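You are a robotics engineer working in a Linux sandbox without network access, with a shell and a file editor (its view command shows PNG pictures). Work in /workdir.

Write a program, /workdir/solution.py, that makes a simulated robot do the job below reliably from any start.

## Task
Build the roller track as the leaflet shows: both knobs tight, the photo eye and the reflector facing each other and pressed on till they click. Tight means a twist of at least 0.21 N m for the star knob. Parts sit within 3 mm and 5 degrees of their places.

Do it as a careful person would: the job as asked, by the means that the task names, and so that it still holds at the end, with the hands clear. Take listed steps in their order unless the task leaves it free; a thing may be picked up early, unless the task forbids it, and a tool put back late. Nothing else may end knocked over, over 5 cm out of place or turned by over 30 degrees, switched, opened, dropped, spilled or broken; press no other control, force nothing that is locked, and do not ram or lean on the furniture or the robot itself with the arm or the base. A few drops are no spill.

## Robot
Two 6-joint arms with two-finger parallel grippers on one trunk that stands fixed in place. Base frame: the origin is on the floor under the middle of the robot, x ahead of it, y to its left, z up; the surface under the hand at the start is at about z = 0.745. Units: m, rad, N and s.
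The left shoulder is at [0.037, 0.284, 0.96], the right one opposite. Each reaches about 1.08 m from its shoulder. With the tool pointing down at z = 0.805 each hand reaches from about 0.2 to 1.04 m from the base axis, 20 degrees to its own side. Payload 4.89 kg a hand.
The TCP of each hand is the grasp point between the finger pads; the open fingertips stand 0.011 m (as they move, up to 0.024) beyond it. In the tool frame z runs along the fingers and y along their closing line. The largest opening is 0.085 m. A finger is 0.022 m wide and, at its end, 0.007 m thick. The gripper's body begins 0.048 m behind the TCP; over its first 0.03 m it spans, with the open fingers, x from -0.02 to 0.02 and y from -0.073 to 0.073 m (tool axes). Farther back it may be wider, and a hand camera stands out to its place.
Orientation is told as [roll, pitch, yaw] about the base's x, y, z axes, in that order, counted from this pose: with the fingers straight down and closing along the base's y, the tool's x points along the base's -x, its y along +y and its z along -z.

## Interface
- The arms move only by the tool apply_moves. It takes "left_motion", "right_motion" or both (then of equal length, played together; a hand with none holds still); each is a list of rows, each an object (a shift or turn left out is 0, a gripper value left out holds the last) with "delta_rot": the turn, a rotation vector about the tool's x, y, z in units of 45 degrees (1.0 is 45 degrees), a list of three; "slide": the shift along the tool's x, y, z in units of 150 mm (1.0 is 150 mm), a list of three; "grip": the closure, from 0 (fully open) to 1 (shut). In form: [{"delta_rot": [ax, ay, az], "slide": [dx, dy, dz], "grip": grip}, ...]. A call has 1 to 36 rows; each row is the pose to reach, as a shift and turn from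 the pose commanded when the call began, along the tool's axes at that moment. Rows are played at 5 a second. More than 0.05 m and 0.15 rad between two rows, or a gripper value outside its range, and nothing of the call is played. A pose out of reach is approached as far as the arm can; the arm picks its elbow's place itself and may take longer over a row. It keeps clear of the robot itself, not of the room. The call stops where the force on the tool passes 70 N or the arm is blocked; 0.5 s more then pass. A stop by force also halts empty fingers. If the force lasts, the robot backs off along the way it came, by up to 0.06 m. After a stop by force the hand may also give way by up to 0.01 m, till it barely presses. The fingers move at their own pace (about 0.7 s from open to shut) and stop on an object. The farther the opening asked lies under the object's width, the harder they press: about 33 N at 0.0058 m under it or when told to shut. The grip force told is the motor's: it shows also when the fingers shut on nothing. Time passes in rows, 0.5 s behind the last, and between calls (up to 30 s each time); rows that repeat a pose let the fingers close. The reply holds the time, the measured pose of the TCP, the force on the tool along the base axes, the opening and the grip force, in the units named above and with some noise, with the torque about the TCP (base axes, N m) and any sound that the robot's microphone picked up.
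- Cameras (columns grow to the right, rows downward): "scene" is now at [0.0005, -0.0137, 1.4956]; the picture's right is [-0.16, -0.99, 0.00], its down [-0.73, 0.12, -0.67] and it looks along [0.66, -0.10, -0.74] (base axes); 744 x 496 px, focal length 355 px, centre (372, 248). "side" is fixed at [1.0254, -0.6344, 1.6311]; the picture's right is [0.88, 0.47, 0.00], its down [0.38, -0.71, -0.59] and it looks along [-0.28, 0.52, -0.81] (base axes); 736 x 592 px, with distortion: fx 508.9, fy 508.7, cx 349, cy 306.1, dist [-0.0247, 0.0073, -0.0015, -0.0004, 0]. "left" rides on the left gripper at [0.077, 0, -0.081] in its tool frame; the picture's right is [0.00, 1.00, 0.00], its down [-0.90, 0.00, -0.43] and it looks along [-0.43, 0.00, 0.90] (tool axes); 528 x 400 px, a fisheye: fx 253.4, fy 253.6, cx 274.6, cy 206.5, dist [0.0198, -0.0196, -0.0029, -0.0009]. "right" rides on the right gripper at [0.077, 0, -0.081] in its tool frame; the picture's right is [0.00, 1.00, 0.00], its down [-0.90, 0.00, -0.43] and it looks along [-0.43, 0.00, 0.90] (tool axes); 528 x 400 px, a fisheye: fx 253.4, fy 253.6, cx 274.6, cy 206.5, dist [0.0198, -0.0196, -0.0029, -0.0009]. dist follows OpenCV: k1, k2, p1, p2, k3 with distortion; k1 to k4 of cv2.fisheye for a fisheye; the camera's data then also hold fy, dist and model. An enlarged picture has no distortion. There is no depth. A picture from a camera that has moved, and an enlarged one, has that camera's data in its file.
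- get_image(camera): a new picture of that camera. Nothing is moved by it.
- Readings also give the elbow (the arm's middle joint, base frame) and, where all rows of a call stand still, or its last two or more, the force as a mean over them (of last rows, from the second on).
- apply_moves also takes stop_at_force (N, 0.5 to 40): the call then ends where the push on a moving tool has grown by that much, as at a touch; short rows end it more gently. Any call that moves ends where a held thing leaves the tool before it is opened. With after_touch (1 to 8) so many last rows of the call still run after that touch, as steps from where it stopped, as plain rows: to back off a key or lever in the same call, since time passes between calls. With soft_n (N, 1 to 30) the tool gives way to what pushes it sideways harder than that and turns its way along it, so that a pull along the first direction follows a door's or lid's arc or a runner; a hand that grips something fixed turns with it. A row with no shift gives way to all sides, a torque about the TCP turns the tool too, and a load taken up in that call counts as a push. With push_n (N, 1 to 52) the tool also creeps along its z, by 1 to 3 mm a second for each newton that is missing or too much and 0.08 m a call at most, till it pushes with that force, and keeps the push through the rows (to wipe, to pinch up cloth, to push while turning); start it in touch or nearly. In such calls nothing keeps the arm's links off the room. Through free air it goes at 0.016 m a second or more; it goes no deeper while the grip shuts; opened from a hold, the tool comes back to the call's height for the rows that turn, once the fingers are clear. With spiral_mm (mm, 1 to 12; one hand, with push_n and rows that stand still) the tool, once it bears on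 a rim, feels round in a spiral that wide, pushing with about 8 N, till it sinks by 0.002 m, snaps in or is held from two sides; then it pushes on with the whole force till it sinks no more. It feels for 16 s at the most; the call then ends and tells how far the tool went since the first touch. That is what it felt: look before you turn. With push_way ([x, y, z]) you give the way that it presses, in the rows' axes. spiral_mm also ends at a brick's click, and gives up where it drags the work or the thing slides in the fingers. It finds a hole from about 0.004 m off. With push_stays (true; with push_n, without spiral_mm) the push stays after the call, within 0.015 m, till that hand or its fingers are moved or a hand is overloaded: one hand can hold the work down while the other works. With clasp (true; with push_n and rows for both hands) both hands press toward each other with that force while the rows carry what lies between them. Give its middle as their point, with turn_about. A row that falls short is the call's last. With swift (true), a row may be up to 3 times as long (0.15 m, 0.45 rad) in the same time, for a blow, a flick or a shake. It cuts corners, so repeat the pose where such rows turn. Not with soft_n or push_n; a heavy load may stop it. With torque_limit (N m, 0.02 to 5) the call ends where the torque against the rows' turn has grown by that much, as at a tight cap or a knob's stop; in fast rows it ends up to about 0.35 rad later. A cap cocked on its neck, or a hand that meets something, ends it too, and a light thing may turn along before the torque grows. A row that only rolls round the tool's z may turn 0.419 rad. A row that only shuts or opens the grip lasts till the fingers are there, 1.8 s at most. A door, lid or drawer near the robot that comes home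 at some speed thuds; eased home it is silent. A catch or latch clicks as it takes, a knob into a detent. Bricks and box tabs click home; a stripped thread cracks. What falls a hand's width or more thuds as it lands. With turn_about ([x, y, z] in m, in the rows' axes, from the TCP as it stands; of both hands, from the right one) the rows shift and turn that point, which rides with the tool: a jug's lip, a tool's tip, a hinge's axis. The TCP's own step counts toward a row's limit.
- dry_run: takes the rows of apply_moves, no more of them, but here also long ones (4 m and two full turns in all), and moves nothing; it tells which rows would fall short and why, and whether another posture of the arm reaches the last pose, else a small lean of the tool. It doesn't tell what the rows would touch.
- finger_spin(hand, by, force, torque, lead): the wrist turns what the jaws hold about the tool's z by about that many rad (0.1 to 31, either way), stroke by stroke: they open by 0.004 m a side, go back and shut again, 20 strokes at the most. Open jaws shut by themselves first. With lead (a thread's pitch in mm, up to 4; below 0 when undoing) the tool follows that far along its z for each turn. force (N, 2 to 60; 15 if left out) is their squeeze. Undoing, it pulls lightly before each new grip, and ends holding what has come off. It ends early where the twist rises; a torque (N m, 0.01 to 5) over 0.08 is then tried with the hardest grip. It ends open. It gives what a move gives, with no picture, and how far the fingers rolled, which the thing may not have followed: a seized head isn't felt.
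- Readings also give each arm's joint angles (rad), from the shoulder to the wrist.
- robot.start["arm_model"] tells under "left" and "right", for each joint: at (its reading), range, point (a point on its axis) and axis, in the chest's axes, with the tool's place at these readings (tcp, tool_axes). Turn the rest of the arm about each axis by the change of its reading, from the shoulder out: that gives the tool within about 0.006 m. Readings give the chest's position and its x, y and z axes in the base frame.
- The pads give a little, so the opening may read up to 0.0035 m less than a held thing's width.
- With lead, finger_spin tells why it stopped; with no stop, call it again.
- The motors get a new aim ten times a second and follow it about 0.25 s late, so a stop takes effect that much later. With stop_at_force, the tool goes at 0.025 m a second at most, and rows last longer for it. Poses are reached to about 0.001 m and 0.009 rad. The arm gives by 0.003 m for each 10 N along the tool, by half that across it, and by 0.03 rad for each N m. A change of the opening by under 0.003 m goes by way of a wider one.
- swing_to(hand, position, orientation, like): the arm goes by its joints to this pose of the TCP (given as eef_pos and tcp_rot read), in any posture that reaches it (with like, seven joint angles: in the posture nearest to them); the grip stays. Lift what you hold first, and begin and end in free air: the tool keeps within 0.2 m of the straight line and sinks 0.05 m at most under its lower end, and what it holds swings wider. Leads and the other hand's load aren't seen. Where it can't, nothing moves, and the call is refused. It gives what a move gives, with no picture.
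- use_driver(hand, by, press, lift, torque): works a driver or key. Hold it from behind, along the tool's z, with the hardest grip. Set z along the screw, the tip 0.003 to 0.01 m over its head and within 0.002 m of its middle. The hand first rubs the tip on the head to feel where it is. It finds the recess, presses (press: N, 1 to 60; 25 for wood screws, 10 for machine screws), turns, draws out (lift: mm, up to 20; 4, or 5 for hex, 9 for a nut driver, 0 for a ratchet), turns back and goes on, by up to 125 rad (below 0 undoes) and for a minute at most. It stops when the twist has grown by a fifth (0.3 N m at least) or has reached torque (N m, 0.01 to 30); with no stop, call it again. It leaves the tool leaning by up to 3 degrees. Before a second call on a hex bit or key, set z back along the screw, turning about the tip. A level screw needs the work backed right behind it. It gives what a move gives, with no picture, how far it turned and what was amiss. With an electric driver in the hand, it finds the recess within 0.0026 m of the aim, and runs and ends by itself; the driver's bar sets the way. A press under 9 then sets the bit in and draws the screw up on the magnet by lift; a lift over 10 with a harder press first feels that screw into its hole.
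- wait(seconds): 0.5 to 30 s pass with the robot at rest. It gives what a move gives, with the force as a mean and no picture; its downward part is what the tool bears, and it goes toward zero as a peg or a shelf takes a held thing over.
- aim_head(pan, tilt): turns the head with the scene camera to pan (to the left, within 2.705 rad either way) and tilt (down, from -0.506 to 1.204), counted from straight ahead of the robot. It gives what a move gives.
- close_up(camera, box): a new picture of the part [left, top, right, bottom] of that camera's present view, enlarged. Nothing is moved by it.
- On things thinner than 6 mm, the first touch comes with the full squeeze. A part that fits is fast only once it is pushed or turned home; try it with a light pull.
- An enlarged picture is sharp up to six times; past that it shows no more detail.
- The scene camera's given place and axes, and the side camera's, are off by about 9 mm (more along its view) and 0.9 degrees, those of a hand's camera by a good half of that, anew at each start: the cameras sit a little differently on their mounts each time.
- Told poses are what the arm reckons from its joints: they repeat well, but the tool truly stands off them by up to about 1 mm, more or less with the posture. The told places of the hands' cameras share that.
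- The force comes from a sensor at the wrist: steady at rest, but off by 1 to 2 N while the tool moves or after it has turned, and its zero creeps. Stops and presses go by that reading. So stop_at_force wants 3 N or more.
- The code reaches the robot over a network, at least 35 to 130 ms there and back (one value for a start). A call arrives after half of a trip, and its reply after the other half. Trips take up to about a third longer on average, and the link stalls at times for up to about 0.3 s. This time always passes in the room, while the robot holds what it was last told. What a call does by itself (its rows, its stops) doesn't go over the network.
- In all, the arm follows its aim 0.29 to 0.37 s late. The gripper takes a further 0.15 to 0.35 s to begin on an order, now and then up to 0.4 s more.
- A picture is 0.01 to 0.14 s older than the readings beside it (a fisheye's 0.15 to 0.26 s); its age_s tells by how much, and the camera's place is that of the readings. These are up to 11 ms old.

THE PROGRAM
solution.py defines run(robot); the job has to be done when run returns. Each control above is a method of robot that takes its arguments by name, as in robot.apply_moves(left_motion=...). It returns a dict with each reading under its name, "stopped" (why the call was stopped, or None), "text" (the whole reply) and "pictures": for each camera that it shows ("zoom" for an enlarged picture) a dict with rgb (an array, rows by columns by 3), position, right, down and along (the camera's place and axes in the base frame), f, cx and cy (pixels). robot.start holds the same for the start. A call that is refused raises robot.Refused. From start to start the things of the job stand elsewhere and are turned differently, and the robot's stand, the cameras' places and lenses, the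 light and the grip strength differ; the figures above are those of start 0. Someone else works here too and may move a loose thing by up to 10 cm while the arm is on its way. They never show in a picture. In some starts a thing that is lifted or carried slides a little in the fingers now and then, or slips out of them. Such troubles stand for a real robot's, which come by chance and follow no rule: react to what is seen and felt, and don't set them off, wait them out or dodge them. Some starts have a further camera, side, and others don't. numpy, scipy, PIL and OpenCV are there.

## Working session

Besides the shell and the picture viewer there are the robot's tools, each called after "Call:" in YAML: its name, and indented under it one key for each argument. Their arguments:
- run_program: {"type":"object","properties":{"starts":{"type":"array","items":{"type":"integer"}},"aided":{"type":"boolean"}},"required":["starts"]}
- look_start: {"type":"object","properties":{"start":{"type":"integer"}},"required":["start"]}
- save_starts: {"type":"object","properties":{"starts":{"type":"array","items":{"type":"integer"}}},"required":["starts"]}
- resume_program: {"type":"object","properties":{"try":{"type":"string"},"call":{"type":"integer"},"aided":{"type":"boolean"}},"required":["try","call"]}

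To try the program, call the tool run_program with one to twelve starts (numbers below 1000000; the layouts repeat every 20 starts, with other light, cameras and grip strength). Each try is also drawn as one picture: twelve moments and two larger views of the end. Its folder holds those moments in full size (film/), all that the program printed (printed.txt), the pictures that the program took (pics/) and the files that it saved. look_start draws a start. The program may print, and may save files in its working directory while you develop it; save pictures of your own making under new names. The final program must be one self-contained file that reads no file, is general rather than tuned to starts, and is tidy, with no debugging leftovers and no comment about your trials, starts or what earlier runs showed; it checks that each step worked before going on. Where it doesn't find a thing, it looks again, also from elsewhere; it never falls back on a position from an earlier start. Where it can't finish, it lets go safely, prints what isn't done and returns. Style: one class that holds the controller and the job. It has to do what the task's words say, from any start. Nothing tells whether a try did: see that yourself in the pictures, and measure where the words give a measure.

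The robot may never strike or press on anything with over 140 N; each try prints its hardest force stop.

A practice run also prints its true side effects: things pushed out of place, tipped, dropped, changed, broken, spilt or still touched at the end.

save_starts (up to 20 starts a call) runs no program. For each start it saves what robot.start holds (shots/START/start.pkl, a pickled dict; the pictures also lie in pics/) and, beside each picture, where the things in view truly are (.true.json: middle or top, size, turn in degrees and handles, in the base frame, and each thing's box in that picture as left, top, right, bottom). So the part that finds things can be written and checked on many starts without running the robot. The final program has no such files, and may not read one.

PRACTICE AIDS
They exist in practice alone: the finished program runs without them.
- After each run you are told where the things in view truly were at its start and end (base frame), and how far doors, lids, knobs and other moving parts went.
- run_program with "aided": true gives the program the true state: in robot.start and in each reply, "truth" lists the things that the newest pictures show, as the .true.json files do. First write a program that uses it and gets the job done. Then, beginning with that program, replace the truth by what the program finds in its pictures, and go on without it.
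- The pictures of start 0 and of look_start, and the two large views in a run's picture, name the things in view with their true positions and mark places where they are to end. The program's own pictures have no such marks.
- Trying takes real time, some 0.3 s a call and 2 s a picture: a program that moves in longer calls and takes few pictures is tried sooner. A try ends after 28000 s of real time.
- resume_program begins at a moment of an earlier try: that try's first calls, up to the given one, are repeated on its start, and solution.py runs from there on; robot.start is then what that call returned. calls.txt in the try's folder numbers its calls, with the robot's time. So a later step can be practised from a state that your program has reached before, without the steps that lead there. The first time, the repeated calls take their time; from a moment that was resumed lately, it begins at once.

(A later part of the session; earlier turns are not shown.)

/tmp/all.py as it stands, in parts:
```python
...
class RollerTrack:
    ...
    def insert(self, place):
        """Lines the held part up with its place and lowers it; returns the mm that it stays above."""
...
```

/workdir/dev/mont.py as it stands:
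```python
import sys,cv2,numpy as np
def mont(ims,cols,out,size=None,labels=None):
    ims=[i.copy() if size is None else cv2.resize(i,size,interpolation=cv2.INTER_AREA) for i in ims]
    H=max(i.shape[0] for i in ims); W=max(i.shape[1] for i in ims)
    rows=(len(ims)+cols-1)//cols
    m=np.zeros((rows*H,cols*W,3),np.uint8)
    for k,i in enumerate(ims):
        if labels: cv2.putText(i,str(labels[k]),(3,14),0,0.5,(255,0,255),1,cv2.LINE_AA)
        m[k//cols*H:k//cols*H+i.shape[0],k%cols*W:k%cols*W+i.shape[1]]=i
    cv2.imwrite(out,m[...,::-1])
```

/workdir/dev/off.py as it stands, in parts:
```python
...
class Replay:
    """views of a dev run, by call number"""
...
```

```bash
cd /workdir; cat src/40_vision.py
```

```text
    # ------------------------------------------------------------------ pictures

    def look(self, box):
        return self.make_view(self.hand, self.robot.close_up(camera=self.hand, box=box)["pictures"]["zoom"])

    def make_view(self, hand, picture):
        axes = Rotation.from_matrix(np.array([picture["right"], picture["down"], picture["along"]]).T).as_matrix()
        tool = self.pose(self.reading[hand + "_eef_pos"])
        tool[:3, :3] = axes @ self.told_mount[:3, :3].T
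        rgb = np.asarray(picture["rgb"], np.float32)
        return Record(hand=hand, tool=tool, f=picture["f"], centre=np.array([picture["cx"], picture["cy"]]) - 0.5,
                      size=np.array(rgb.shape[1::-1]), tone=cv2.GaussianBlur(rgb, (0, 0), 0.7), ridges={},
                      colours=self.colour_maps(hand, rgb), fingers=self.gripper(self.reading[hand + "_opening"]))

    def colour_maps(self, hand, rgb):
        """How well each pixel suits each colour, judged against the table's own tint and brightness."""
        def ramp(value, low, high):
            return np.clip((value - low) / (high - low), 0, 1).astype(np.float32)

        logs = np.log(cv2.GaussianBlur(rgb, (0, 0), 0.9) + 6)
        tint, level = logs[..., (0, 2)] - logs[..., 1:2], logs.mean(-1)
        sample = tint[::3, ::3][level[::3, ::3] > 4]
        if hand not in self.table_tint:
            # The table is the bluest of the large things in a camera's first picture.
            self.table_tint[hand] = np.median(sample[np.argsort(sample @ (1, -1))[:len(sample) // 3]], axis=0)
        table = self.table_tint[hand]
        for reach in (0.1, 0.08, 0.06, 0.05):
            near = np.linalg.norm(sample - table, axis=1) < reach
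            if near.sum() > 1500:
                table = sample[near].mean(0)
        self.table_tint[hand] = 0.7 * self.table_tint[hand] + 0.3 * table
        red, blue = np.moveaxis(tint - table - (0.19, -0.12), -1, 0)
        strength, hue = np.hypot(red, blue), np.degrees(np.arctan2(blue, red))

        def coloured(middle, width, least):
            off = np.abs((hue - middle + 180) % 360 - 180)
            return ramp(off, width + 5, width - 5) * ramp(strength, 0.75 * least, 1.25 * least)

        maps = {"blue": coloured(132, 22, 0.45), "green": coloured(210, 28, 0.4), "yellow": coloured(275, 16, 0.6),
                "orange": coloured(307, 16, 0.55), "red": coloured(355, 28, 0.4)}
        maps["table"] = coloured(150, 35, 0.125) * (1 - maps["blue"])
        weight = cv2.resize(maps["table"] * (level > 3.8), None, fx=0.125, fy=0.125, interpolation=cv2.INTER_AREA)
        small = cv2.resize(level * maps["table"] * (level > 3.8), weight.shape[::-1], interpolation=cv2.INTER_AREA)
        usual = (small.sum() + 4.9) / (weight.sum() + 1)
        around = (cv2.GaussianBlur(small, (0, 0), 2.5) + 0.02 * usual) / (cv2.GaussianBlur(weight, (0, 0), 2.5) + 0.02)
        level -= cv2.resize(around.astype(np.float32), level.shape[::-1])
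        maps["grey"] = ramp(strength, 0.17, 0.09)
        maps["light"] = maps["grey"] * ramp(level, -0.25, -0.05)
        maps["pale"] = np.maximum(maps["light"], coloured(355, 28, 0.12))
        maps["dark"] = maps["grey"] * ramp(level, -0.05, -0.25)
        maps["black"] = ramp(strength, 0.3, 0.2) * ramp(level, -0.5, -0.8)
        maps["track"] = np.max([maps[colour] for colour in ("dark", "blue", "green", "yellow")], axis=0)
        maps["table"] *= ramp(level, -1.3, -0.9)
        return {colour: share.astype(np.float16) for colour, share in maps.items()}

    def camera(self, view):
        return view.tool @ self.mount[view.hand]

    def project(self, view, points, camera=None):
        seen = self.carry(np.linalg.inv(self.camera(view) if camera is None else camera), points)
        return seen[..., :2] / np.maximum(seen[..., 2:], 0.01) * view.f + view.centre

    def in_sight(self, view, points, blockers=()):
        """Which points are in the picture and hidden by neither the hand nor the blockers (solids, pose)."""
        pixels = self.project(view, points)
        free = np.all((pixels > 4) & (pixels < view.size - 5), axis=1)
        for solids, pose in [(view.fingers, view.tool), *blockers]:
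            back = np.linalg.inv(pose)
            eye, ends = (back @ self.camera(view))[:3, 3], self.carry(back, points)
            for solid in solids:
                outside = solid.planes[:, :3] @ eye + solid.planes[:, 3] + 0.05 * MM
                if outside.max() > 0:
                    rate = (ends - eye) @ solid.planes[:, :3].T + 1e-12
                    enter = np.where(rate < 0, -outside / rate, 0).max(1)
                    free &= enter > np.where(rate > 0, -outside / rate, 1).min(1).clip(max=1)
        return free

    def features(self, views, shape, pose, blockers):
        """For each view that shows enough of a model: the edge points and the upward skin points in sight."""
        blockers, sights = [(shape.solids, pose), *blockers], []
        bend = np.einsum("nj,nj->n", shape.edges[:, 2], shape.edges[:, 3])
        for view in views:
            eye = (np.linalg.inv(pose) @ self.camera(view))[:3, 3]
            facing = np.einsum("nkj,nj->nk", shape.edges[:, 2:], eye - shape.edges[:, 0]) > 0
            edges = shape.edges[np.where((bend > 0.8) & (bend < 0.999), facing[:, 0] != facing[:, 1], facing.any(1))]
            edges = edges[self.in_sight(view, self.carry(pose, edges[:, 0]), blockers)]
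            rays = eye - shape.skin[:, 0]
            shown = np.einsum("nj,nj->n", shape.skin[:, 1], rays) > 0.35 * np.linalg.norm(rays, axis=1)
            shown &= shape.skin[:, 1] @ pose[2, :3] > np.where(shape.colours == "light", 0.3, -0.3)
            shown &= self.in_sight(view, self.carry(pose, shape.skin[:, 0]), blockers)
            sights.append(Record(view=view, points=edges[:, 0], along=edges[:, 1], skin=shape.skin[shown, 0],
                                 colours=shape.colours[shown]))
        return [seen for seen in sights if len(seen.points) >= 12]

    def edge_normals(self, seen, pose):
        pixels = self.project(seen.view, self.carry(pose, seen.points))
        along = self.project(seen.view, self.carry(pose, seen.points + seen.along * 1e-4)) - pixels
        return pixels, along[:, ::-1] * (-1, 1) / (np.linalg.norm(along, axis=1, keepdims=True) + 1e-12)

    def ridge_maps(self, view, blur):
        """For eight directions, how clearly an edge across it runs through each pixel, or within so many of it."""
        if blur and blur not in view.ridges:
            disc = cv2.getStructuringElement(cv2.MORPH_ELLIPSE, (2 * blur + 1,) * 2)
            view.ridges[blur] = np.array([cv2.GaussianBlur(cv2.dilate(ridge, disc), (0, 0), blur / 2 + 0.25)
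                                          for ridge in self.ridge_maps(view, 0)])
        elif blur not in view.ridges:
            roots = np.sqrt(view.tone + 10)
            dx, dy = cv2.Sobel(roots, -1, 1, 0, scale=1 / 8), cv2.Sobel(roots, -1, 0, 1, scale=1 / 8)
            slopes = np.array([np.linalg.norm(dx * np.cos(angle) + dy * np.sin(angle), axis=2)
                               for angle in np.arange(8) * np.pi / 8])
            clear = np.maximum(slopes - np.roll(slopes, 4, axis=0) - 0.03, 0)
            view.ridges[0] = (255 * clear / (clear + 0.25)).astype(np.uint8)
        return view.ridges[blur]

    def match_edges(self, seen, pose, reach):
        """Where the picture shows an edge within reach (pixels) of each model edge point."""
        pixels, normals = self.edge_normals(seen, pose)
        steps = np.arange(-reach - 1, reach + 1.1, 0.5)
        grid = (pixels[:, None] + steps[:, None] * normals[:, None]).astype(np.float32)
        profile = cv2.remap(seen.view.tone, grid, None, cv2.INTER_CUBIC, borderMode=cv2.BORDER_REPLICATE)
        slope, steps = np.linalg.norm(profile[:, 2:] - profile[:, :-2], axis=2), steps[2:-2]
        left, middle, right = slope[:, :-2], slope[:, 1:-1], slope[:, 2:]
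        merit = np.where((middle >= left) & (middle > right), middle * np.exp(-(steps / reach) ** 2), 0)
        best = np.arange(len(pixels)), merit.argmax(1)
        finer = 0.25 * (left[best] - right[best]) / np.minimum(left[best] - 2 * middle[best] + right[best], -1e-6)
        weight = np.where(merit[best] > 0, np.clip((middle[best] - 3) / 12, 0, 1), 0)
        return pixels + (steps[best[1]] + finer.clip(-0.25, 0.25))[:, None] * normals, normals, weight

    def rate(self, sights, pose, trials, blur):
        """How well each trial pose near a pose suits the pictures: its edges and its colours, both from 0 to 1."""
        def cells(view, points):
            pixels = np.rint(self.project(view, self.carry(trials, points))).astype(int)
            return pixels[..., 1].clip(0, view.size[1] - 1), pixels[..., 0].clip(0, view.size[0] - 1)

        edges, shares = [], []
        stride = 1 + len(trials) * sum(len(seen.points) for seen in sights) // 400000
        for seen in sights:
            view, normals = seen.view, self.edge_normals(seen, pose)[1][::stride]
            direction = np.rint(np.arctan2(normals[:, 1], normals[:, 0]) * 8 / np.pi).astype(int) % 8
            edges.append(self.ridge_maps(view, int(blur))[(direction, *cells(view, seen.points[::stride]))])
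            shares += [view.colours[colour][cells(view, seen.skin[seen.colours == colour])]
                       for colour in set(seen.colours)]
        return np.hstack(edges).mean(1) / 255, np.hstack(shares).mean(1, float) if shares else np.zeros(len(trials))

    def fit(self, views, shape, guess, spread, blockers=(), axes=None):
        """The model's pose in some views, within a spread (three shifts in mm, three turns in degrees, along the
        base's or the given axes) of a guess, with how well its edges and colours suit; None if out of sight."""
        spread = np.r_[np.multiply(spread[:3], MM), np.radians(spread[3:])]
        frame = self.pose(self.carry(guess, shape.middle)[0])
        frame[:3, :3] = np.eye(3) if axes is None else axes[:3, :3]
        rest = np.linalg.inv(frame) @ guess

        def moved(step):
            return frame @ self.pose(step[..., :3] * spread[:3], step[..., 3:] * spread[3:]) @ rest

        def pixels_near(sights, step, size):
            nearby = moved(step + size * np.eye(7, 6, -1))
            return np.hstack([self.project(seen.view, self.carry(nearby, seen.points)) for seen in sights])

        def refine(step):
            sights = self.features(views, shape, moved(step), blockers)
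            if not sights:
                return None
            for reach in (3, 2, 2, 1.5):
                matches = [self.match_edges(seen, moved(step), reach) for seen in sights]
                found, normals, weight = map(np.concatenate, zip(*matches))
                for _ in range(3):
                    off = ((pixels_near(sights, step, 1e-3) - found) * normals).sum(-1)
                    slope = (off[1:] - off[0]) / 1e-3
                    trust = slope * weight / (1 + (off[0] * 2.4 / reach) ** 2) ** 2 * min(2, 400 / len(weight))
                    firmness = trust @ slope.T + 4 * np.eye(6)
                    step = step - np.linalg.solve(firmness, trust @ off[0] + 4 * step)
            pose = moved(step)
            (edge,), (colour,) = self.rate(sights, pose, pose[None], 0)
            merit = np.mean(weight / (1 + (off[0] / 0.7) ** 2)) + 0.5 * edge + 0.2 * colour - 0.01 * step @ step
            return Record(pose=pose, edge=edge, colour=colour, merit=merit, sights=sights, count=len(weight),
                          step=step, firmness=firmness)

        random, steps, width = np.random.default_rng(0), np.zeros((1, 6)), np.ones(6)
        for _ in range(6):
            sights = self.features(views, shape, moved(steps[0]), blockers)
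            if not sights:
                return None
            nearby = pixels_near(sights, steps[0], 1)
            sweep = np.linalg.norm(nearby[1:] - nearby[0], axis=-1).mean(1)
            trials = steps[random.integers(len(steps), size=1500)] + random.uniform(-1, 1, (1500, 6)) * width
            steps, blur = np.vstack([steps, trials]).clip(-1.2, 1.2), (sweep * width).max() / 7
            edge, colour = self.rate(sights, moved(steps[0]), moved(steps), blur)
            steps = steps[np.argsort(-(edge + 0.5 * colour - 0.01 * (steps ** 2).sum(1)))[:30]]
            width = np.minimum(width, 3.2 * blur / (sweep + 1e-9))
            if blur < 1:
                break
        distinct = [steps[0]]
        for step in steps[1:]:
            if min(np.abs((step - other) * sweep).max() for other in distinct) > 2.5:
                distinct.append(step)
        best = self.best_of(map(refine, distinct[:3] + [np.zeros(6)]))
        if best is None:
            return None
        sizes, ways = np.linalg.eigh(best.firmness / np.outer(sweep + 1, sweep + 1))
        weakest = ways[:, np.argmax(np.abs(ways).T @ sweep / sizes ** 0.5)] / (sweep + 1)
        return self.best_of([best] + [refine(best.step + shift * weakest) for shift in (-7, 7)])

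    @staticmethod
    def best_of(fits, colour_weight=0):
        return max(filter(None, fits), key=lambda fit: fit.merit + colour_weight * fit.colour, default=None)
```

```bash
cd /workdir; cat src/50_find.py
```

```text
    # ------------------------------------------------------------------ finding things

    def chart(self, views, colour, height, blockers=(), alike=None):
        """A colour's share in each cell of the map at some heights (mm) over the table, and in how many views.
        What the blockers cover does not count; with alike, only where their uppermost solid has such a colour."""
        covers = sorted(((self.carry(pose, solid.corners), not alike or solid.colour in alike)
                         for solids, pose in blockers for solid in solids), key=lambda cover: cover[0][:, 2].max())
        total = np.zeros((np.size(height), *self.grid.shape[:2], 2), np.float32)
        for view in views:
            hidden = np.zeros(view.size[::-1], np.float32)
            for corners, hides in covers + [(self.carry(view.tool, solid.corners), True) for solid in view.fingers[3:]]:
                outline = self.project(view, corners).clip(-5000, 5000)
                cv2.fillConvexPoly(hidden, cv2.convexHull(outline.astype(np.int32)), int(hides))
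            free = 1 - cv2.dilate(hidden, np.ones((7, 7)))
            lens = np.array([[view.f, 0, view.centre[0]], [0, view.f, view.centre[1]], [0, 0, 1]])
            for layer, z in zip(total, np.atleast_1d(height)):
                cells = np.array([[CELL, 0, MAP_X[0]], [0, CELL, MAP_Y[0]], [0, 0, TABLE + z * MM], [0, 0, 1]])
                layer += cv2.warpPerspective(np.dstack([view.colours[colour] * free, free]),
                                             lens @ np.linalg.inv(self.camera(view))[:3] @ cells, layer.shape[1::-1],
                                             flags=cv2.INTER_LINEAR | cv2.WARP_INVERSE_MAP)
        for layer in total:
            layer[..., 0] /= layer[..., 1] + 0.01
        return total[..., 0].squeeze(), total[..., 1].squeeze()

    @staticmethod
    def blobs(mask, least):
        """The connected regions of a mask, without what is narrower than so many cells; the largest first."""
        mask = cv2.morphologyEx(mask.astype(np.uint8), cv2.MORPH_OPEN, np.ones((least, least)))
        count, labels = cv2.connectedComponents(mask, connectivity=4)
        return [labels == label + 1 for label in np.argsort(-np.bincount(labels.ravel(), minlength=count)[1:])[:40]]

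    def map_table(self, views):
        """Finds the table's top, the wall behind it and the leaflets that lean before the wall."""
        share = self.chart(views, "table", 0)[0]
        sure = self.blobs(share > 0.6, 5)
        if not sure:
            raise RuntimeError("the table is not in sight")
        bare = self.blobs(share > 0.12, 4)[0]
        outline = cv2.boxPoints(cv2.minAreaRect(cv2.findNonZero(sure[0].astype(np.uint8))))
        top = cv2.fillConvexPoly(np.zeros(bare.shape, np.uint8), outline.astype(np.int32), 1)
        self.table = cv2.erode(top, np.ones((9, 9))) > 0
        wall = self.grid[self.table][:, 0].max() / MM
        solids = [self.block((wall, wall + 100), 1500, (0, 1000))]
        for blob in self.blobs(self.table & ~bare, 35):
            x, y = self.grid[blob].T / MM
            if x.max() > wall - 60:
                sides = y[x < x.min() + 40].min(), y[x < x.min() + 40].max()
                solids.append(self.solid([(x.min() + back, side, z) for back, z in LEAFLET for side in sides]))
                self.table &= cv2.dilate(blob.astype(np.uint8), np.ones((5, 5))) == 0
        self.room = [([solid], self.pose((0, 0, TABLE))) for solid in solids]

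    def map_clutter(self, views):
        """Makes an obstacle of each small thing on the table that is not a part of the job."""
        self.clutter = []
        share, seen = self.chart(views, "table", 0, self.obstacles()[len(self.room):])
        covered = self.table & (seen > 0.5) & (share < 0.3)
        for blob in self.blobs(cv2.dilate(covered.astype(np.uint8), np.ones((3, 3))), 7):
            rim = cv2.convexHull((self.grid[blob] / MM).astype(np.float32))[:, 0]
            if np.ptp(rim, axis=0).max() < 130:
                solid = self.solid([(x, y, z) for x, y in rim for z in (0, 35)], "any")
                self.clutter.append(([solid], self.pose((0, 0, TABLE))))

    def on_table(self, points):
        cells = np.rint((points[..., :2] - self.grid[0, 0]) / CELL).astype(int)
        cells = cells.clip(0, np.array(self.table.shape[::-1]) - 1)
        return self.table[cells[..., 1], cells[..., 0]]

    def spots(self, views, kind, count, blockers):
        """The poses on the table where a thing's colour best fills its outline and ends there."""
        colour, length, width, height = LOOKS[kind]
        share = self.chart(views, colour, height, blockers)[0]
        half = int(np.hypot(length, width) / 2 * MM / CELL) + 6
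        y, x = np.mgrid[-half:half + 1, -half:half + 1] * CELL / MM
        best, yaws = np.full(share.shape, -1.0), np.zeros(share.shape)
        for yaw in np.arange(0, np.pi, min(0.2, 8 / max(length, width))):
            out = np.maximum(np.abs(x * np.cos(yaw) + y * np.sin(yaw)) - length / 2,
                             np.abs(y * np.cos(yaw) - x * np.sin(yaw)) - width / 2)
            core, rim = np.clip(0.5 - out / 2, 0, 1), np.clip(3.5 - np.abs(out - 6), 0, 1)
            score = cv2.filter2D(share, -1, core / core.sum() - 0.8 * rim / rim.sum())
            best, yaws = np.maximum(score, best), np.where(score > best, yaw, yaws)
        best[~self.table], found = -1, []
        while len(found) < count and best.max() > 0.3:
            peak = np.unravel_index(best.argmax(), best.shape)
            pose = self.pose((*self.grid[peak], TABLE + height * MM * (kind == "roller")), (0, 0, yaws[peak]))
            found.append(pose)
            away = np.abs((self.grid - self.grid[peak]) @ pose[:2, :2]) / MM
            best[np.all(away < (0.8 * length, width), axis=-1)] = -1
        return found

    def identify(self, views, kind, guess, reach, blockers):
        """The best fit of a thing near a guess, whichever way it faces, in the view that shows it best."""
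        shape = self.track() if kind == "bed" else self.shapes[kind]
        points = self.carry(guess, shape.edges[::5, 0])
        view = max(views, key=lambda view: self.in_sight(view, points, blockers).mean()
                   - np.linalg.norm(self.camera(view)[:3, 3] - guess[:3, 3]))
        rise, tilt = (3, 6) if kind == "roller" else (0.15, 0.2)
        ways = {"bed": 2, "eye": 4, "reflector": 4}.get(kind, 1)
        spread = reach, reach, rise, 0.2, tilt, 0.01 if kind == "knob" else 3 + 400 / max(LOOKS[kind][1:3])
        return self.best_of([self.fit([view], shape, guess @ self.at(yaw=2 * np.pi * k / ways), spread, blockers, guess)
                             for k in range(ways)], colour_weight=1)

    def find(self, views, kind, count, before, blockers=()):
        """Up to so many standing things of a kind, the surest first; tries also where they were before."""
        fixture, things = kind in ("bed", "cradle"), []
        for guess in self.spots(views, kind, count + (7 if kind == "reflector" else 3), blockers) + before:
            fit = self.identify(views, kind, guess, 14 if kind == "bed" else 8, blockers)
            if fit and fit.edge > (0.3 if fixture else 0.45) and fit.colour > 0.5:
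                evidence = fit.merit if fixture else self.evidence(kind, self.fit(
                    views, self.shapes[kind], fit.pose, (2, 2, 1, 0.2, 1, 2), blockers, fit.pose))
                if fixture or evidence > 4:
                    things.append(Record(kind=kind, pose=fit.pose, evidence=evidence, stray=False, sure=True))
        found = []
        for thing in sorted(things, key=lambda thing: -thing.evidence):
            if all(self.apart(thing.pose, other.pose)[0] > 0.012 for other in found):
                found.append(thing)
        return found[:count]

    def bodies(self, views, kind, least):
        """The points of each body of a part's colour that so many views show and no known thing accounts for."""
        colour, heights = LOOKS[kind][0], np.arange(4, 130 if kind in BARS else 100, 6)
        share, seen = self.chart(views, colour, heights, self.obstacles()[len(self.room):],
                                 (colour, "any", *ALIKE.get(colour, ())))
        filled = (share > 0.6) & (seen > least - 0.5) & self.table
        filled = ndimage.binary_opening(filled, np.ones((1, 4, 4)))
        linked = ndimage.binary_dilation(filled, np.ones((1, 3, 3)), 3) if kind in BARS else filled
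        labels, (layer, row, column) = ndimage.label(linked, output=np.uint16)[0][filled], np.nonzero(filled)
        points = np.c_[self.grid[row, column], TABLE + heights[layer] * MM]
        return [points[labels == label] for label, _ in Counter(labels.tolist()).most_common(12)]

    def go_near(self, goal):
        """Takes the open hand to a pose, or as near to it as it reaches and the room allows."""
        for _ in range(200):
            gap = self.leeway(self.hand, goal, self.hand_points(0.085), self.room)
            if gap > 0.019 and self.reaches(self.hand, goal):
                break
            goal[:2, 3] += 0.02 * ((0.45, 0.2 * SIDE[self.hand]) - goal[:2, 3])
        try:
            self.travel(goal, opening=0.085)
        except RuntimeError:
            if self.reading["stopped"]:
                raise

    def look_from(self, goal):
        self.go_near(goal)
        return self.look(FAR_BOX)

    def look_around(self, point, radius):
        """Slanting views of what lies round a point from four sides, from high enough to clear all on the table."""
        def stations(hand):
            ahead = self.posture(hand, self.down(*point, 0))[1]
            back = self.pose(-self.carry(self.told_mount, np.array([0, 0, LOOK_DISTANCE]))[0])
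            return [self.down(*point, ahead + yaw) @ back for yaw in np.array([-3, -1, 1, 3]) * np.pi / 4]

        self.use(max(SIDE, key=lambda hand: sum(self.reaches(hand, goal) for goal in stations(hand))
                     + 0.5 * (hand == self.hand) + 0.1 * SIDE[hand] * point[1]))
        lens, views = self.robot.start["pictures"][self.hand], []
        half = lens["f"] * radius / LOOK_DISTANCE
        for goal in stations(self.hand):
            self.go_near(goal)
            ray = self.carry(np.linalg.inv(self.tool(self.hand) @ self.mount[self.hand]), point)[0]
            middle = (lens["cx"], lens["cy"]) + lens["f"] * np.arctan(ray[:2] / ray[2])
            middle = middle.clip(half, np.array(lens["rgb"].shape[1::-1]) - half)
            views.append(self.look(np.r_[middle - half, middle + half].round().astype(int).tolist()))
        return views

    def evidence(self, kind, fit):
        """How much speaks for a fit of a part; less if it would float, or lie inside the table or another thing."""
        if not fit:
            return 0
        points = self.carry(fit.pose, self.shapes[kind].edges[::3, :1])
        gaps = np.minimum(self.clearance(points, self.obstacles()), points[:, 0, 2] - TABLE)
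        share = 0.3 if np.mean(gaps < -3 * MM) > 0.1 else 0.6 if gaps.min() > 6 * MM else 1
        return share * np.sqrt(fit.count) * (fit.merit - 0.5)

    def lay(self, body, kind):
        """A level frame along a body of points, and its slope; of a bar only the points near its axis count."""
        for _ in range(5 if kind in BARS else 1):
            middle = np.percentile(body, (2, 98), axis=0).mean(0)
            along, across = np.linalg.svd((body - body.mean(0))[:, :2], full_matrices=False)[2]
            off = np.abs((body - np.median(body, axis=0))[:, :2] @ across)
            body = body[off <= max(np.percentile(off, 85), 0.012)]
        slope = np.polyfit(body[:, :2] @ along, body[:, 2], 1)[0] * (LOOKS[kind][1] > 60)
        return self.pose(middle, (0, 0, np.arctan2(*along[::-1]))), np.arctan(slope)

    def recognise(self, views, kind, point, expected=None):
        """The best fit of a part near a point, however it lies; tries also its place, and where it is expected."""
        def attempt(guess, spread, axes):
            fits.append(self.fit(views, shape, guess, spread, self.obstacles(), axes))

        shape, guided, fits = self.shapes[kind], SEATS[kind][2], []
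        place = self.bed @ self.next_step(kind).place @ self.at(z=guided / 2)
        attempt(place, (3, 3, guided / 2 + 1, 2, 3, 3), place)
        if expected is not None:
            attempt(expected, (12, 12, 3, 3, 3, 10), None)
        near = [body for body in self.bodies(views, kind, 2) if np.hypot(*(body - point).T[:2]).min() < 0.08]
        spread = (22, 8, 12, 40, 6, 4) if kind in BARS else (12, 12, 12, 25, 25, 20 if LOOKS[kind][1] > 60 else 45)
        for (flat, slope), turn in product([self.lay(body, kind) for body in near[:2]], self.attitudes(kind, True)):
            frame, lying = flat @ self.pose(turn=(0, -slope, 0)), turn @ self.pose(-shape.middle)
            attempt(frame @ lying, spread, frame)
            for floor in (0, BED_TOP)[:1 + (kind in BARS)]:
                attempt(self.raised(flat @ lying, floor * MM - self.lowest(kind, flat @ lying)),
                        (spread[0], 12, 2, 2, 1, 4 + spread[5]), flat)
        rolls = [self.pose(turn=(k * np.pi / 4, 0, 0)) for k in range(1, 8)]
        changes = [self.at(shift) for shift in (-84, -42, 42, 84)] + rolls if kind in BARS else self.attitudes(kind)
        best, last = max(fits, key=lambda fit: self.evidence(kind, fit)), 0
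        while self.evidence(kind, best) > last + 1.5:
            last, middle = self.evidence(kind, best), best.pose @ self.pose(shape.middle)
            for change in changes:
                attempt(middle @ change @ self.pose(-shape.middle),
                        (22, 6, 6, 20, 3, 3) if kind in BARS else (5, 5, 5, 15, 15, 15), middle)
            best = max(fits, key=lambda fit: self.evidence(kind, fit))
        return best if self.evidence(kind, best) > 6 and best.edge > 0.4 and best.colour > 0.3 else None

    def examine(self, kind, spot=None, pose=None):
        """Looks closely for a part near a spot or a pose, and again if it lies off the middle of the pictures.
        A part that does not stand on the table is a stray."""
        middle = self.pose(self.shapes[kind].middle)
        for _ in range(2):
            point = np.append(spot if pose is None else (pose @ middle)[:2, 3], TABLE + 0.03)
            fit = self.recognise(self.look_around(point, 0.19 if kind in BARS else 0.1), kind, point, pose)
            if not fit:
                return
            upside_down = kind == "rail" and fit.pose[2, 2] < 0
            pose = fit.pose @ middle @ self.pose(turn=(np.pi * upside_down, 0, 0)) @ np.linalg.inv(middle)
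            if np.hypot(*((pose @ middle)[:2, 3] - point[:2])) < 0.05:
                rest = 9 if kind == "roller" else 3
                stray = self.askew(kind, pose[2, :3]) > 0.13 or self.lowest(kind, pose) > rest * MM
                pose = pose if stray else self.level(pose) if kind == "roller" else self.resting(pose)
                self.loose.append(Record(kind=kind, pose=pose, stray=stray, sure=True))
                return

    def search(self, views, kind, count):
        """Looks for missing parts wherever their colour shows, first near where the last part was handled."""
        spots, count = [body.mean(0)[:2] for body in self.bodies(views, kind, 1)], count + len(self.loose)
        if self.trail is not None:
            spots.sort(key=lambda spot: np.linalg.norm(spot - self.trail))
            spots.insert(sum(np.linalg.norm(spot - self.trail) < 0.15 for spot in spots[:2]), self.trail)
        for spot in spots[:count - len(self.loose) + 4]:
            if len(self.loose) < count:
                self.examine(kind, spot)

    def find_parts(self, views):
        """Finds the parts that are still to be built in; those that are doubtful or missing get a closer look."""
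        built = [(self.track().solids, self.bed)]
        wanted = Counter(["cradle"] + [step.kind for step in self.steps if not step.done])
        known, self.loose, self.clutter, doubtful = self.loose, [], self.foreign, []
        for kind, count in wanted.items():
            before = [thing.pose for thing in known if thing.kind == kind and thing.sure and not thing.stray]
            for thing in self.find(views, kind, count, before, built):
                untouched = self.trail is None and (thing.evidence > 15 or kind == "roller")
                unmoved = any(np.hypot(*(thing.pose - old)[:2, 3]) < 0.008 for old in before)
                (self.loose if untouched or unmoved or kind == "cradle" else doubtful).append(thing)
        for thing in doubtful:
            self.examine(thing.kind, pose=thing.pose)
        for kind, count in (wanted - Counter(["cradle"] + [thing.kind for thing in self.loose])).items():
            self.search(views, kind, count)
        self.map_clutter(views)
        self.foreign = self.clutter if len(self.loose) == sum(wanted.values()) else []

    def audit(self, views):
        """Takes back each step whose colourful part no longer shows in its place; tells whether there was none."""
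        blockers, gone = [(self.track().solids, self.bed)], []
        for step in self.steps:
            if step.done and step.kind in ("roller", "stop", "rail", "eye"):
                pose = self.bed @ step.place
                sights = self.features(views, self.shapes[step.kind], pose, blockers)
                if sum(len(seen.skin) for seen in sights) > 15 and self.rate(sights, pose, pose[None], 0)[1] < 0.15:
                    step.done, gone = False, gone + [step]
        return not gone

    def survey(self):
        """Looks over the table with both hands, each time from a little elsewhere, and finds what is on it."""
        views, (dx, dy, yaw) = [], SURVEY_SHIFTS[self.surveys % len(SURVEY_SHIFTS)]
        self.surveys += 1
        for hand in sorted(SIDE, key=lambda hand: hand != self.hand):
            self.use(hand)
            views += [self.look_from(self.down(x + dx, (y + dy) * SIDE[hand], 1.1, yaw * SIDE[hand]))
                      for x, y in SURVEY]
        self.map_table(views)
        before = [] if self.bed is None else [self.resting(self.bed)]
        beds = self.find(views, "bed", 1, before)
        if not beds:
            raise RuntimeError("the bed is not in sight")
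        self.bed = beds[0].pose @ self.at(yaw=np.pi * any(beds[0].pose[:3, 0] @ old[:3, 0] < 0 for old in before))
        for hand in sorted(SIDE, key=lambda hand: hand != self.hand):
            if self.mount[hand] is self.told_mount:
                self.use(hand)
                self.calibrate()
        self.map_table(views)
        self.audit(views)
        self.find_parts(views)

    def follow_arrow(self, views):
        """Turns the bed's frame round if the flow arrow's white head shows at its other end."""
        def brightness(pose):
            points = self.carry(pose, np.array(list(product((54, 56, 58), (-5, -3, 3, 5), [BED_TOP]))) * MM)
            pixels = [self.project(view, points)[self.in_sight(view, points)].round().astype(int) for view in views]
            return np.vstack([view.tone[y, x] for view, (x, y) in zip(views, map(np.transpose, pixels))]).mean()

        self.bed = max(self.bed, self.bed @ self.at(yaw=np.pi), key=brightness)

    def calibrate(self):
        """Finds how the working hand's camera sits on its mount, from views of the bed."""
        hand, shape = self.hand, self.track()
        views = [self.look_from(self.down(*self.bed[:2, 3] + (0.03 * np.cos(yaw), shift + 0.03 * np.sin(yaw)), z, yaw))
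                 for shift, z, yaw in ((0.1, 1.02, 0), (-0.1, 1.02, 0), (0, 0.95, 1.5), (0, 0.95, -1.5))]
        for spread in ((14, 14, 8, 1.5, 1.5, 3), (3, 3, 3, 0.7, 0.7, 1)):
            fits = [self.fit([view], shape, self.bed, spread) for view in views]
            fits = [fit for fit in fits if fit and fit.edge > 0.3]
            if len(fits) < 3:
                self.mount[hand] = self.told_mount
                raise RuntimeError("the bed is not where it was seen")

            def unpack(values):
                return (self.told_mount @ self.pose(values[:3] * 0.004, values[3:6] * 0.008),
                        self.bed @ self.at(values[6] * 30, values[7] * 30, 0, values[8] * 0.1))

            def misfit(values):
                mount, bed = unpack(values)
                parts = [values]
                for fit in fits:
                    view, points = fit.sights[0].view, fit.sights[0].points[::fit.count // 12]
                    parts.append((self.project(view, self.carry(bed, points), view.tool @ mount)
                                  - self.project(view, self.carry(fit.pose, points))).ravel())
                return np.concatenate(parts)

            self.bed = self.resting(self.bed)
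            self.mount[hand], self.bed = unpack(least_squares(misfit, np.zeros(9), loss="soft_l1").x)
            self.follow_arrow(views)
```

```bash
cd /workdir; grep -c "finger_spin" runs/0{13,16,17,19,20,21,22,25,26}*/dev.txt 2>/dev/null | awk -F: '{s+=$2} END {print s}'; grep -c "^> tighten" runs/*/dev.txt | awk -F: '{s+=$2} END {print s}'; grep "finger_spin" runs/*/dev.txt | grep "stopped" | grep -v "twist at the wrist" | cut -c1-260; grep -B2 "^> tighten" runs/02[0-6]*/dev.txt | grep -A0 "saf\|stop_at" | sed 's/.*start\([0-9]*\).*F(\([^)]*\)).*/\1 \2/' | tr '\n' ';'
cat > /tmp/r3.py <<'E'
import sys; sys.path.insert(0,'/workdir/dev')
from off import *
rows=[]
for d in sorted(glob.glob('/workdir/runs/026*')):
    R=Replay(os.path.basename(d))
    for l in R.log:
        if l[0]=='apply_moves' and isinstance(l[2],dict) and 'stop_at_force' not in l[1] and not l[2]['stopped']:
            h='left' if 'left_motion' in l[1] else 'right'
            r=l[2]; rows.append((r[h+'_joint angles'][6],np.hypot(*r[h+'_force'][:2]),r[h+'_force'][2],h=='left'))
rows=np.array(rows)
for lo in np.arange(-3,3,0.3):
    m=(rows[:,0]>=lo)&(rows[:,0]<lo+.3)
    if m.any(): print('%.1f'%lo,m.sum(),'lat med %.1f max %.1f'%(np.median(rows[m,1]),rows[m,1].max()),'z med %.1f'%np.median(rows[m,2]))
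E
OMP_NUM_THREADS=1 python3 /tmp/r3.py
```

```text
345
109
runs/017_start66/dev.txt:  #477 r finger_spin {'by': 25, 'force': 15, 'torque': 0.3, 'lead': 1.0} (511.0 194.0 107.2) F(0.4 1.2 -0.7) T(-0.15 0.08 -0.01) o16.0 g34 fingers rolled: 6.283 | strokes: 3 | stopped: the grip shut on nothing
runs/017_start66/dev.txt:  #528 l finger_spin {'by': 25, 'force': 15, 'torque': 0.3, 'lead': 1.0} (511.8 195.0 107.0) F(1.0 3.4 -1.1) T(-0.54 0.29 0.02) o16.0 g34 fingers rolled: 12.566 | strokes: 5 | stopped: the grip shut on nothing
runs/017_start66/dev.txt:  #578 l finger_spin {'by': 25, 'force': 15, 'torque': 0.3, 'lead': 1.0} (511.0 194.1 106.8) F(-0.2 -3.4 1.0) T(0.55 -0.15 -0.04) o15.4 g34 fingers rolled: 3.316 | strokes: 2 | stopped: the grip shut on nothing
runs/017_start66/dev.txt:  #731 l finger_spin {'by': 25, 'force': 15, 'torque': 0.3, 'lead': 1.0} (511.2 195.3 106.9) F(-0.1 -5.1 0.0) T(0.65 -0.27 -0.07) o15.4 g34 fingers rolled: 9.425 | strokes: 4 | stopped: the grip shut on nothing
runs/020_start86/dev.txt:  #222 r finger_spin {'by': 25, 'force': 15, 'torque': 0.3, 'lead': 1.0} (599.2 180.4 103.6) F(-0.1 -0.9 -0.8) T(0.10 0.00 -0.02) o0.0 g22 fingers rolled: 3.316 | strokes: 2 | stopped: the grip shut on nothing
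runs/020_start86/dev.txt:  #223 r finger_spin {'by': 25, 'force': 15, 'torque': 0.3, 'lead': 1.0} (599.2 180.4 103.6) F(-0.2 -0.9 -0.6) T(0.10 -0.04 -0.01) o0.0 g22 fingers rolled: 0.0 | strokes: 0 | stopped: the jaws are shut, and hold nothing
runs/020_start86/dev.txt:  #224 r finger_spin {'by': 25, 'force': 15, 'torque': 0.3, 'lead': 1.0} (599.2 180.4 103.6) F(-0.5 -1.0 -1.4) T(0.12 -0.07 -0.01) o0.0 g22 fingers rolled: 0.0 | strokes: 0 | stopped: the jaws are shut, and hold nothing
runs/020_start86/dev.txt:  #225 r finger_spin {'by': 25, 'force': 15, 'torque': 0.3, 'lead': 1.0} (599.2 180.4 103.6) F(-0.7 -0.8 -1.4) T(0.10 -0.09 -0.02) o0.0 g22 fingers rolled: 0.0 | strokes: 0 | stopped: the jaws are shut, and hold nothing
runs/020_start86/dev.txt:  #226 r finger_spin {'by': 25, 'force': 15, 'torque': 0.3, 'lead': 1.0} (599.2 180.4 103.6) F(-0.5 -0.8 -1.3) T(0.10 -0.06 -0.03) o0.0 g22 fingers rolled: 0.0 | strokes: 0 | stopped: the jaws are shut, and hold nothing
runs/026_start106/dev.txt:  #275 r finger_spin {'by': 25, 'force': 15, 'torque': 0.3, 'lead': 1.0} (513.4 193.0 116.9) F(0.0 0.3 -0.4) T(-0.08 0.03 0.00) o0.0 g30 fingers rolled: 3.316 | strokes: 2 | stopped: the grip shut on nothing
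80 0.1 -0.3 0.9;--;80 -0.5 -0.4 -0.4;--;81 -0.3 0.3 0.5;--;81 0.8 -0.1 0.0;--;82 0.6 -0.5 -0.1;--;82 -0.2 0.3 -0.1;--;83 0.1 1.2 0.8;--;83 0.0 0.1 1.0;--;84 0.3 0.3 0.1;--;84 -0.3 -0.4 0.2;--;85 -0.2 2.3 -3.7;--;85 0.2 0.2 -0.4;--;86 2.7 1.6 -3.7;--;86 0.1 -0.7 1.0;--;86 0.2 0.5 0.7;--;87 -0.1 -0.6 0.2;--;87 -0.5 -0.2 0.3;--;88 0.1 -0.2 -0.1;--;88 0.6 -0.3 1.6;--;91 -0.4 0.2 0.1;--;91 -0.1 0.5 -0.5;--;86 2.2 2.0 -4.0;--;112 -0.7 -0.6 0.2;--;112 -0.6 -0.2 0.8;--;115 -0.1 -0.9 -0.6;--;115 -0.2 -0.1 0.3;--;116 -0.6 0.2 0.1;--;116 -0.3 -0.2 0.7;--;117 -0.4 -0.5 0.6;--;98 -0.1 -0.1 0.4;--;98 0.0 -0.3 0.0;--;99 0.0 -1.2 0.0;--;99 -0.3 -0.7 0.2;--;100 -0.8 -0.7 0.4;--;100 -0.4 -0.3 0.8;--;101 0.0 0.1 0.5;--;101 0.2 0.4 -0.4;--;103 -0.5 0.2 -0.4;--;103 1.5 3.8 -2.5;--;106 0.7 -0.8 1.2;--;106 -0.9 1.3 -4.3;--;106 -0.4 0.6 0.1;--;109 0.3 -0.8 -0.4;--;109 -1.0 0.3 0.0;--;110 -0.5 -0.3 0.0;--;110 0.2 0.3 0.2;--;118 0.1 0.0 0.3;--;118 0.7 -0.3 0.2;-3.0 47 lat med 0.6 max 6.4 z med -0.4
-2.7 80 lat med 3.2 max 12.1 z med -0.4
-2.4 26 lat med 2.6 max 6.7 z med -1.2
-2.1 23 lat med 0.6 max 2.8 z med 0.1
-1.8 20 lat med 0.6 max 2.3 z med 0.5
-1.5 66 lat med 1.1 max 9.1 z med -0.3
-1.2 77 lat med 1.7 max 7.8 z med -0.3
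-0.9 53 lat med 1.1 max 7.3 z med -0.3
-0.6 145 lat med 1.3 max 8.5 z med -0.2
-0.3 95 lat med 0.8 max 5.2 z med -0.2
-0.0 149 lat med 0.7 max 8.2 z med 0.0
0.3 129 lat med 0.6 max 8.5 z med -0.2
0.6 91 lat med 0.6 max 8.7 z med -0.3
0.9 21 lat med 0.9 max 5.8 z med -0.2
1.2 10 lat med 2.3 max 6.0 z med -0.3
1.5 35 lat med 3.9 max 9.2 z med -0.1
1.8 43 lat med 2.2 max 10.9 z med 0.0
2.1 65 lat med 1.1 max 6.5 z med -0.9
2.4 51 lat med 1.9 max 17.1 z med 0.6
2.7 29 lat med 0.8 max 2.6 z med -1.0
```

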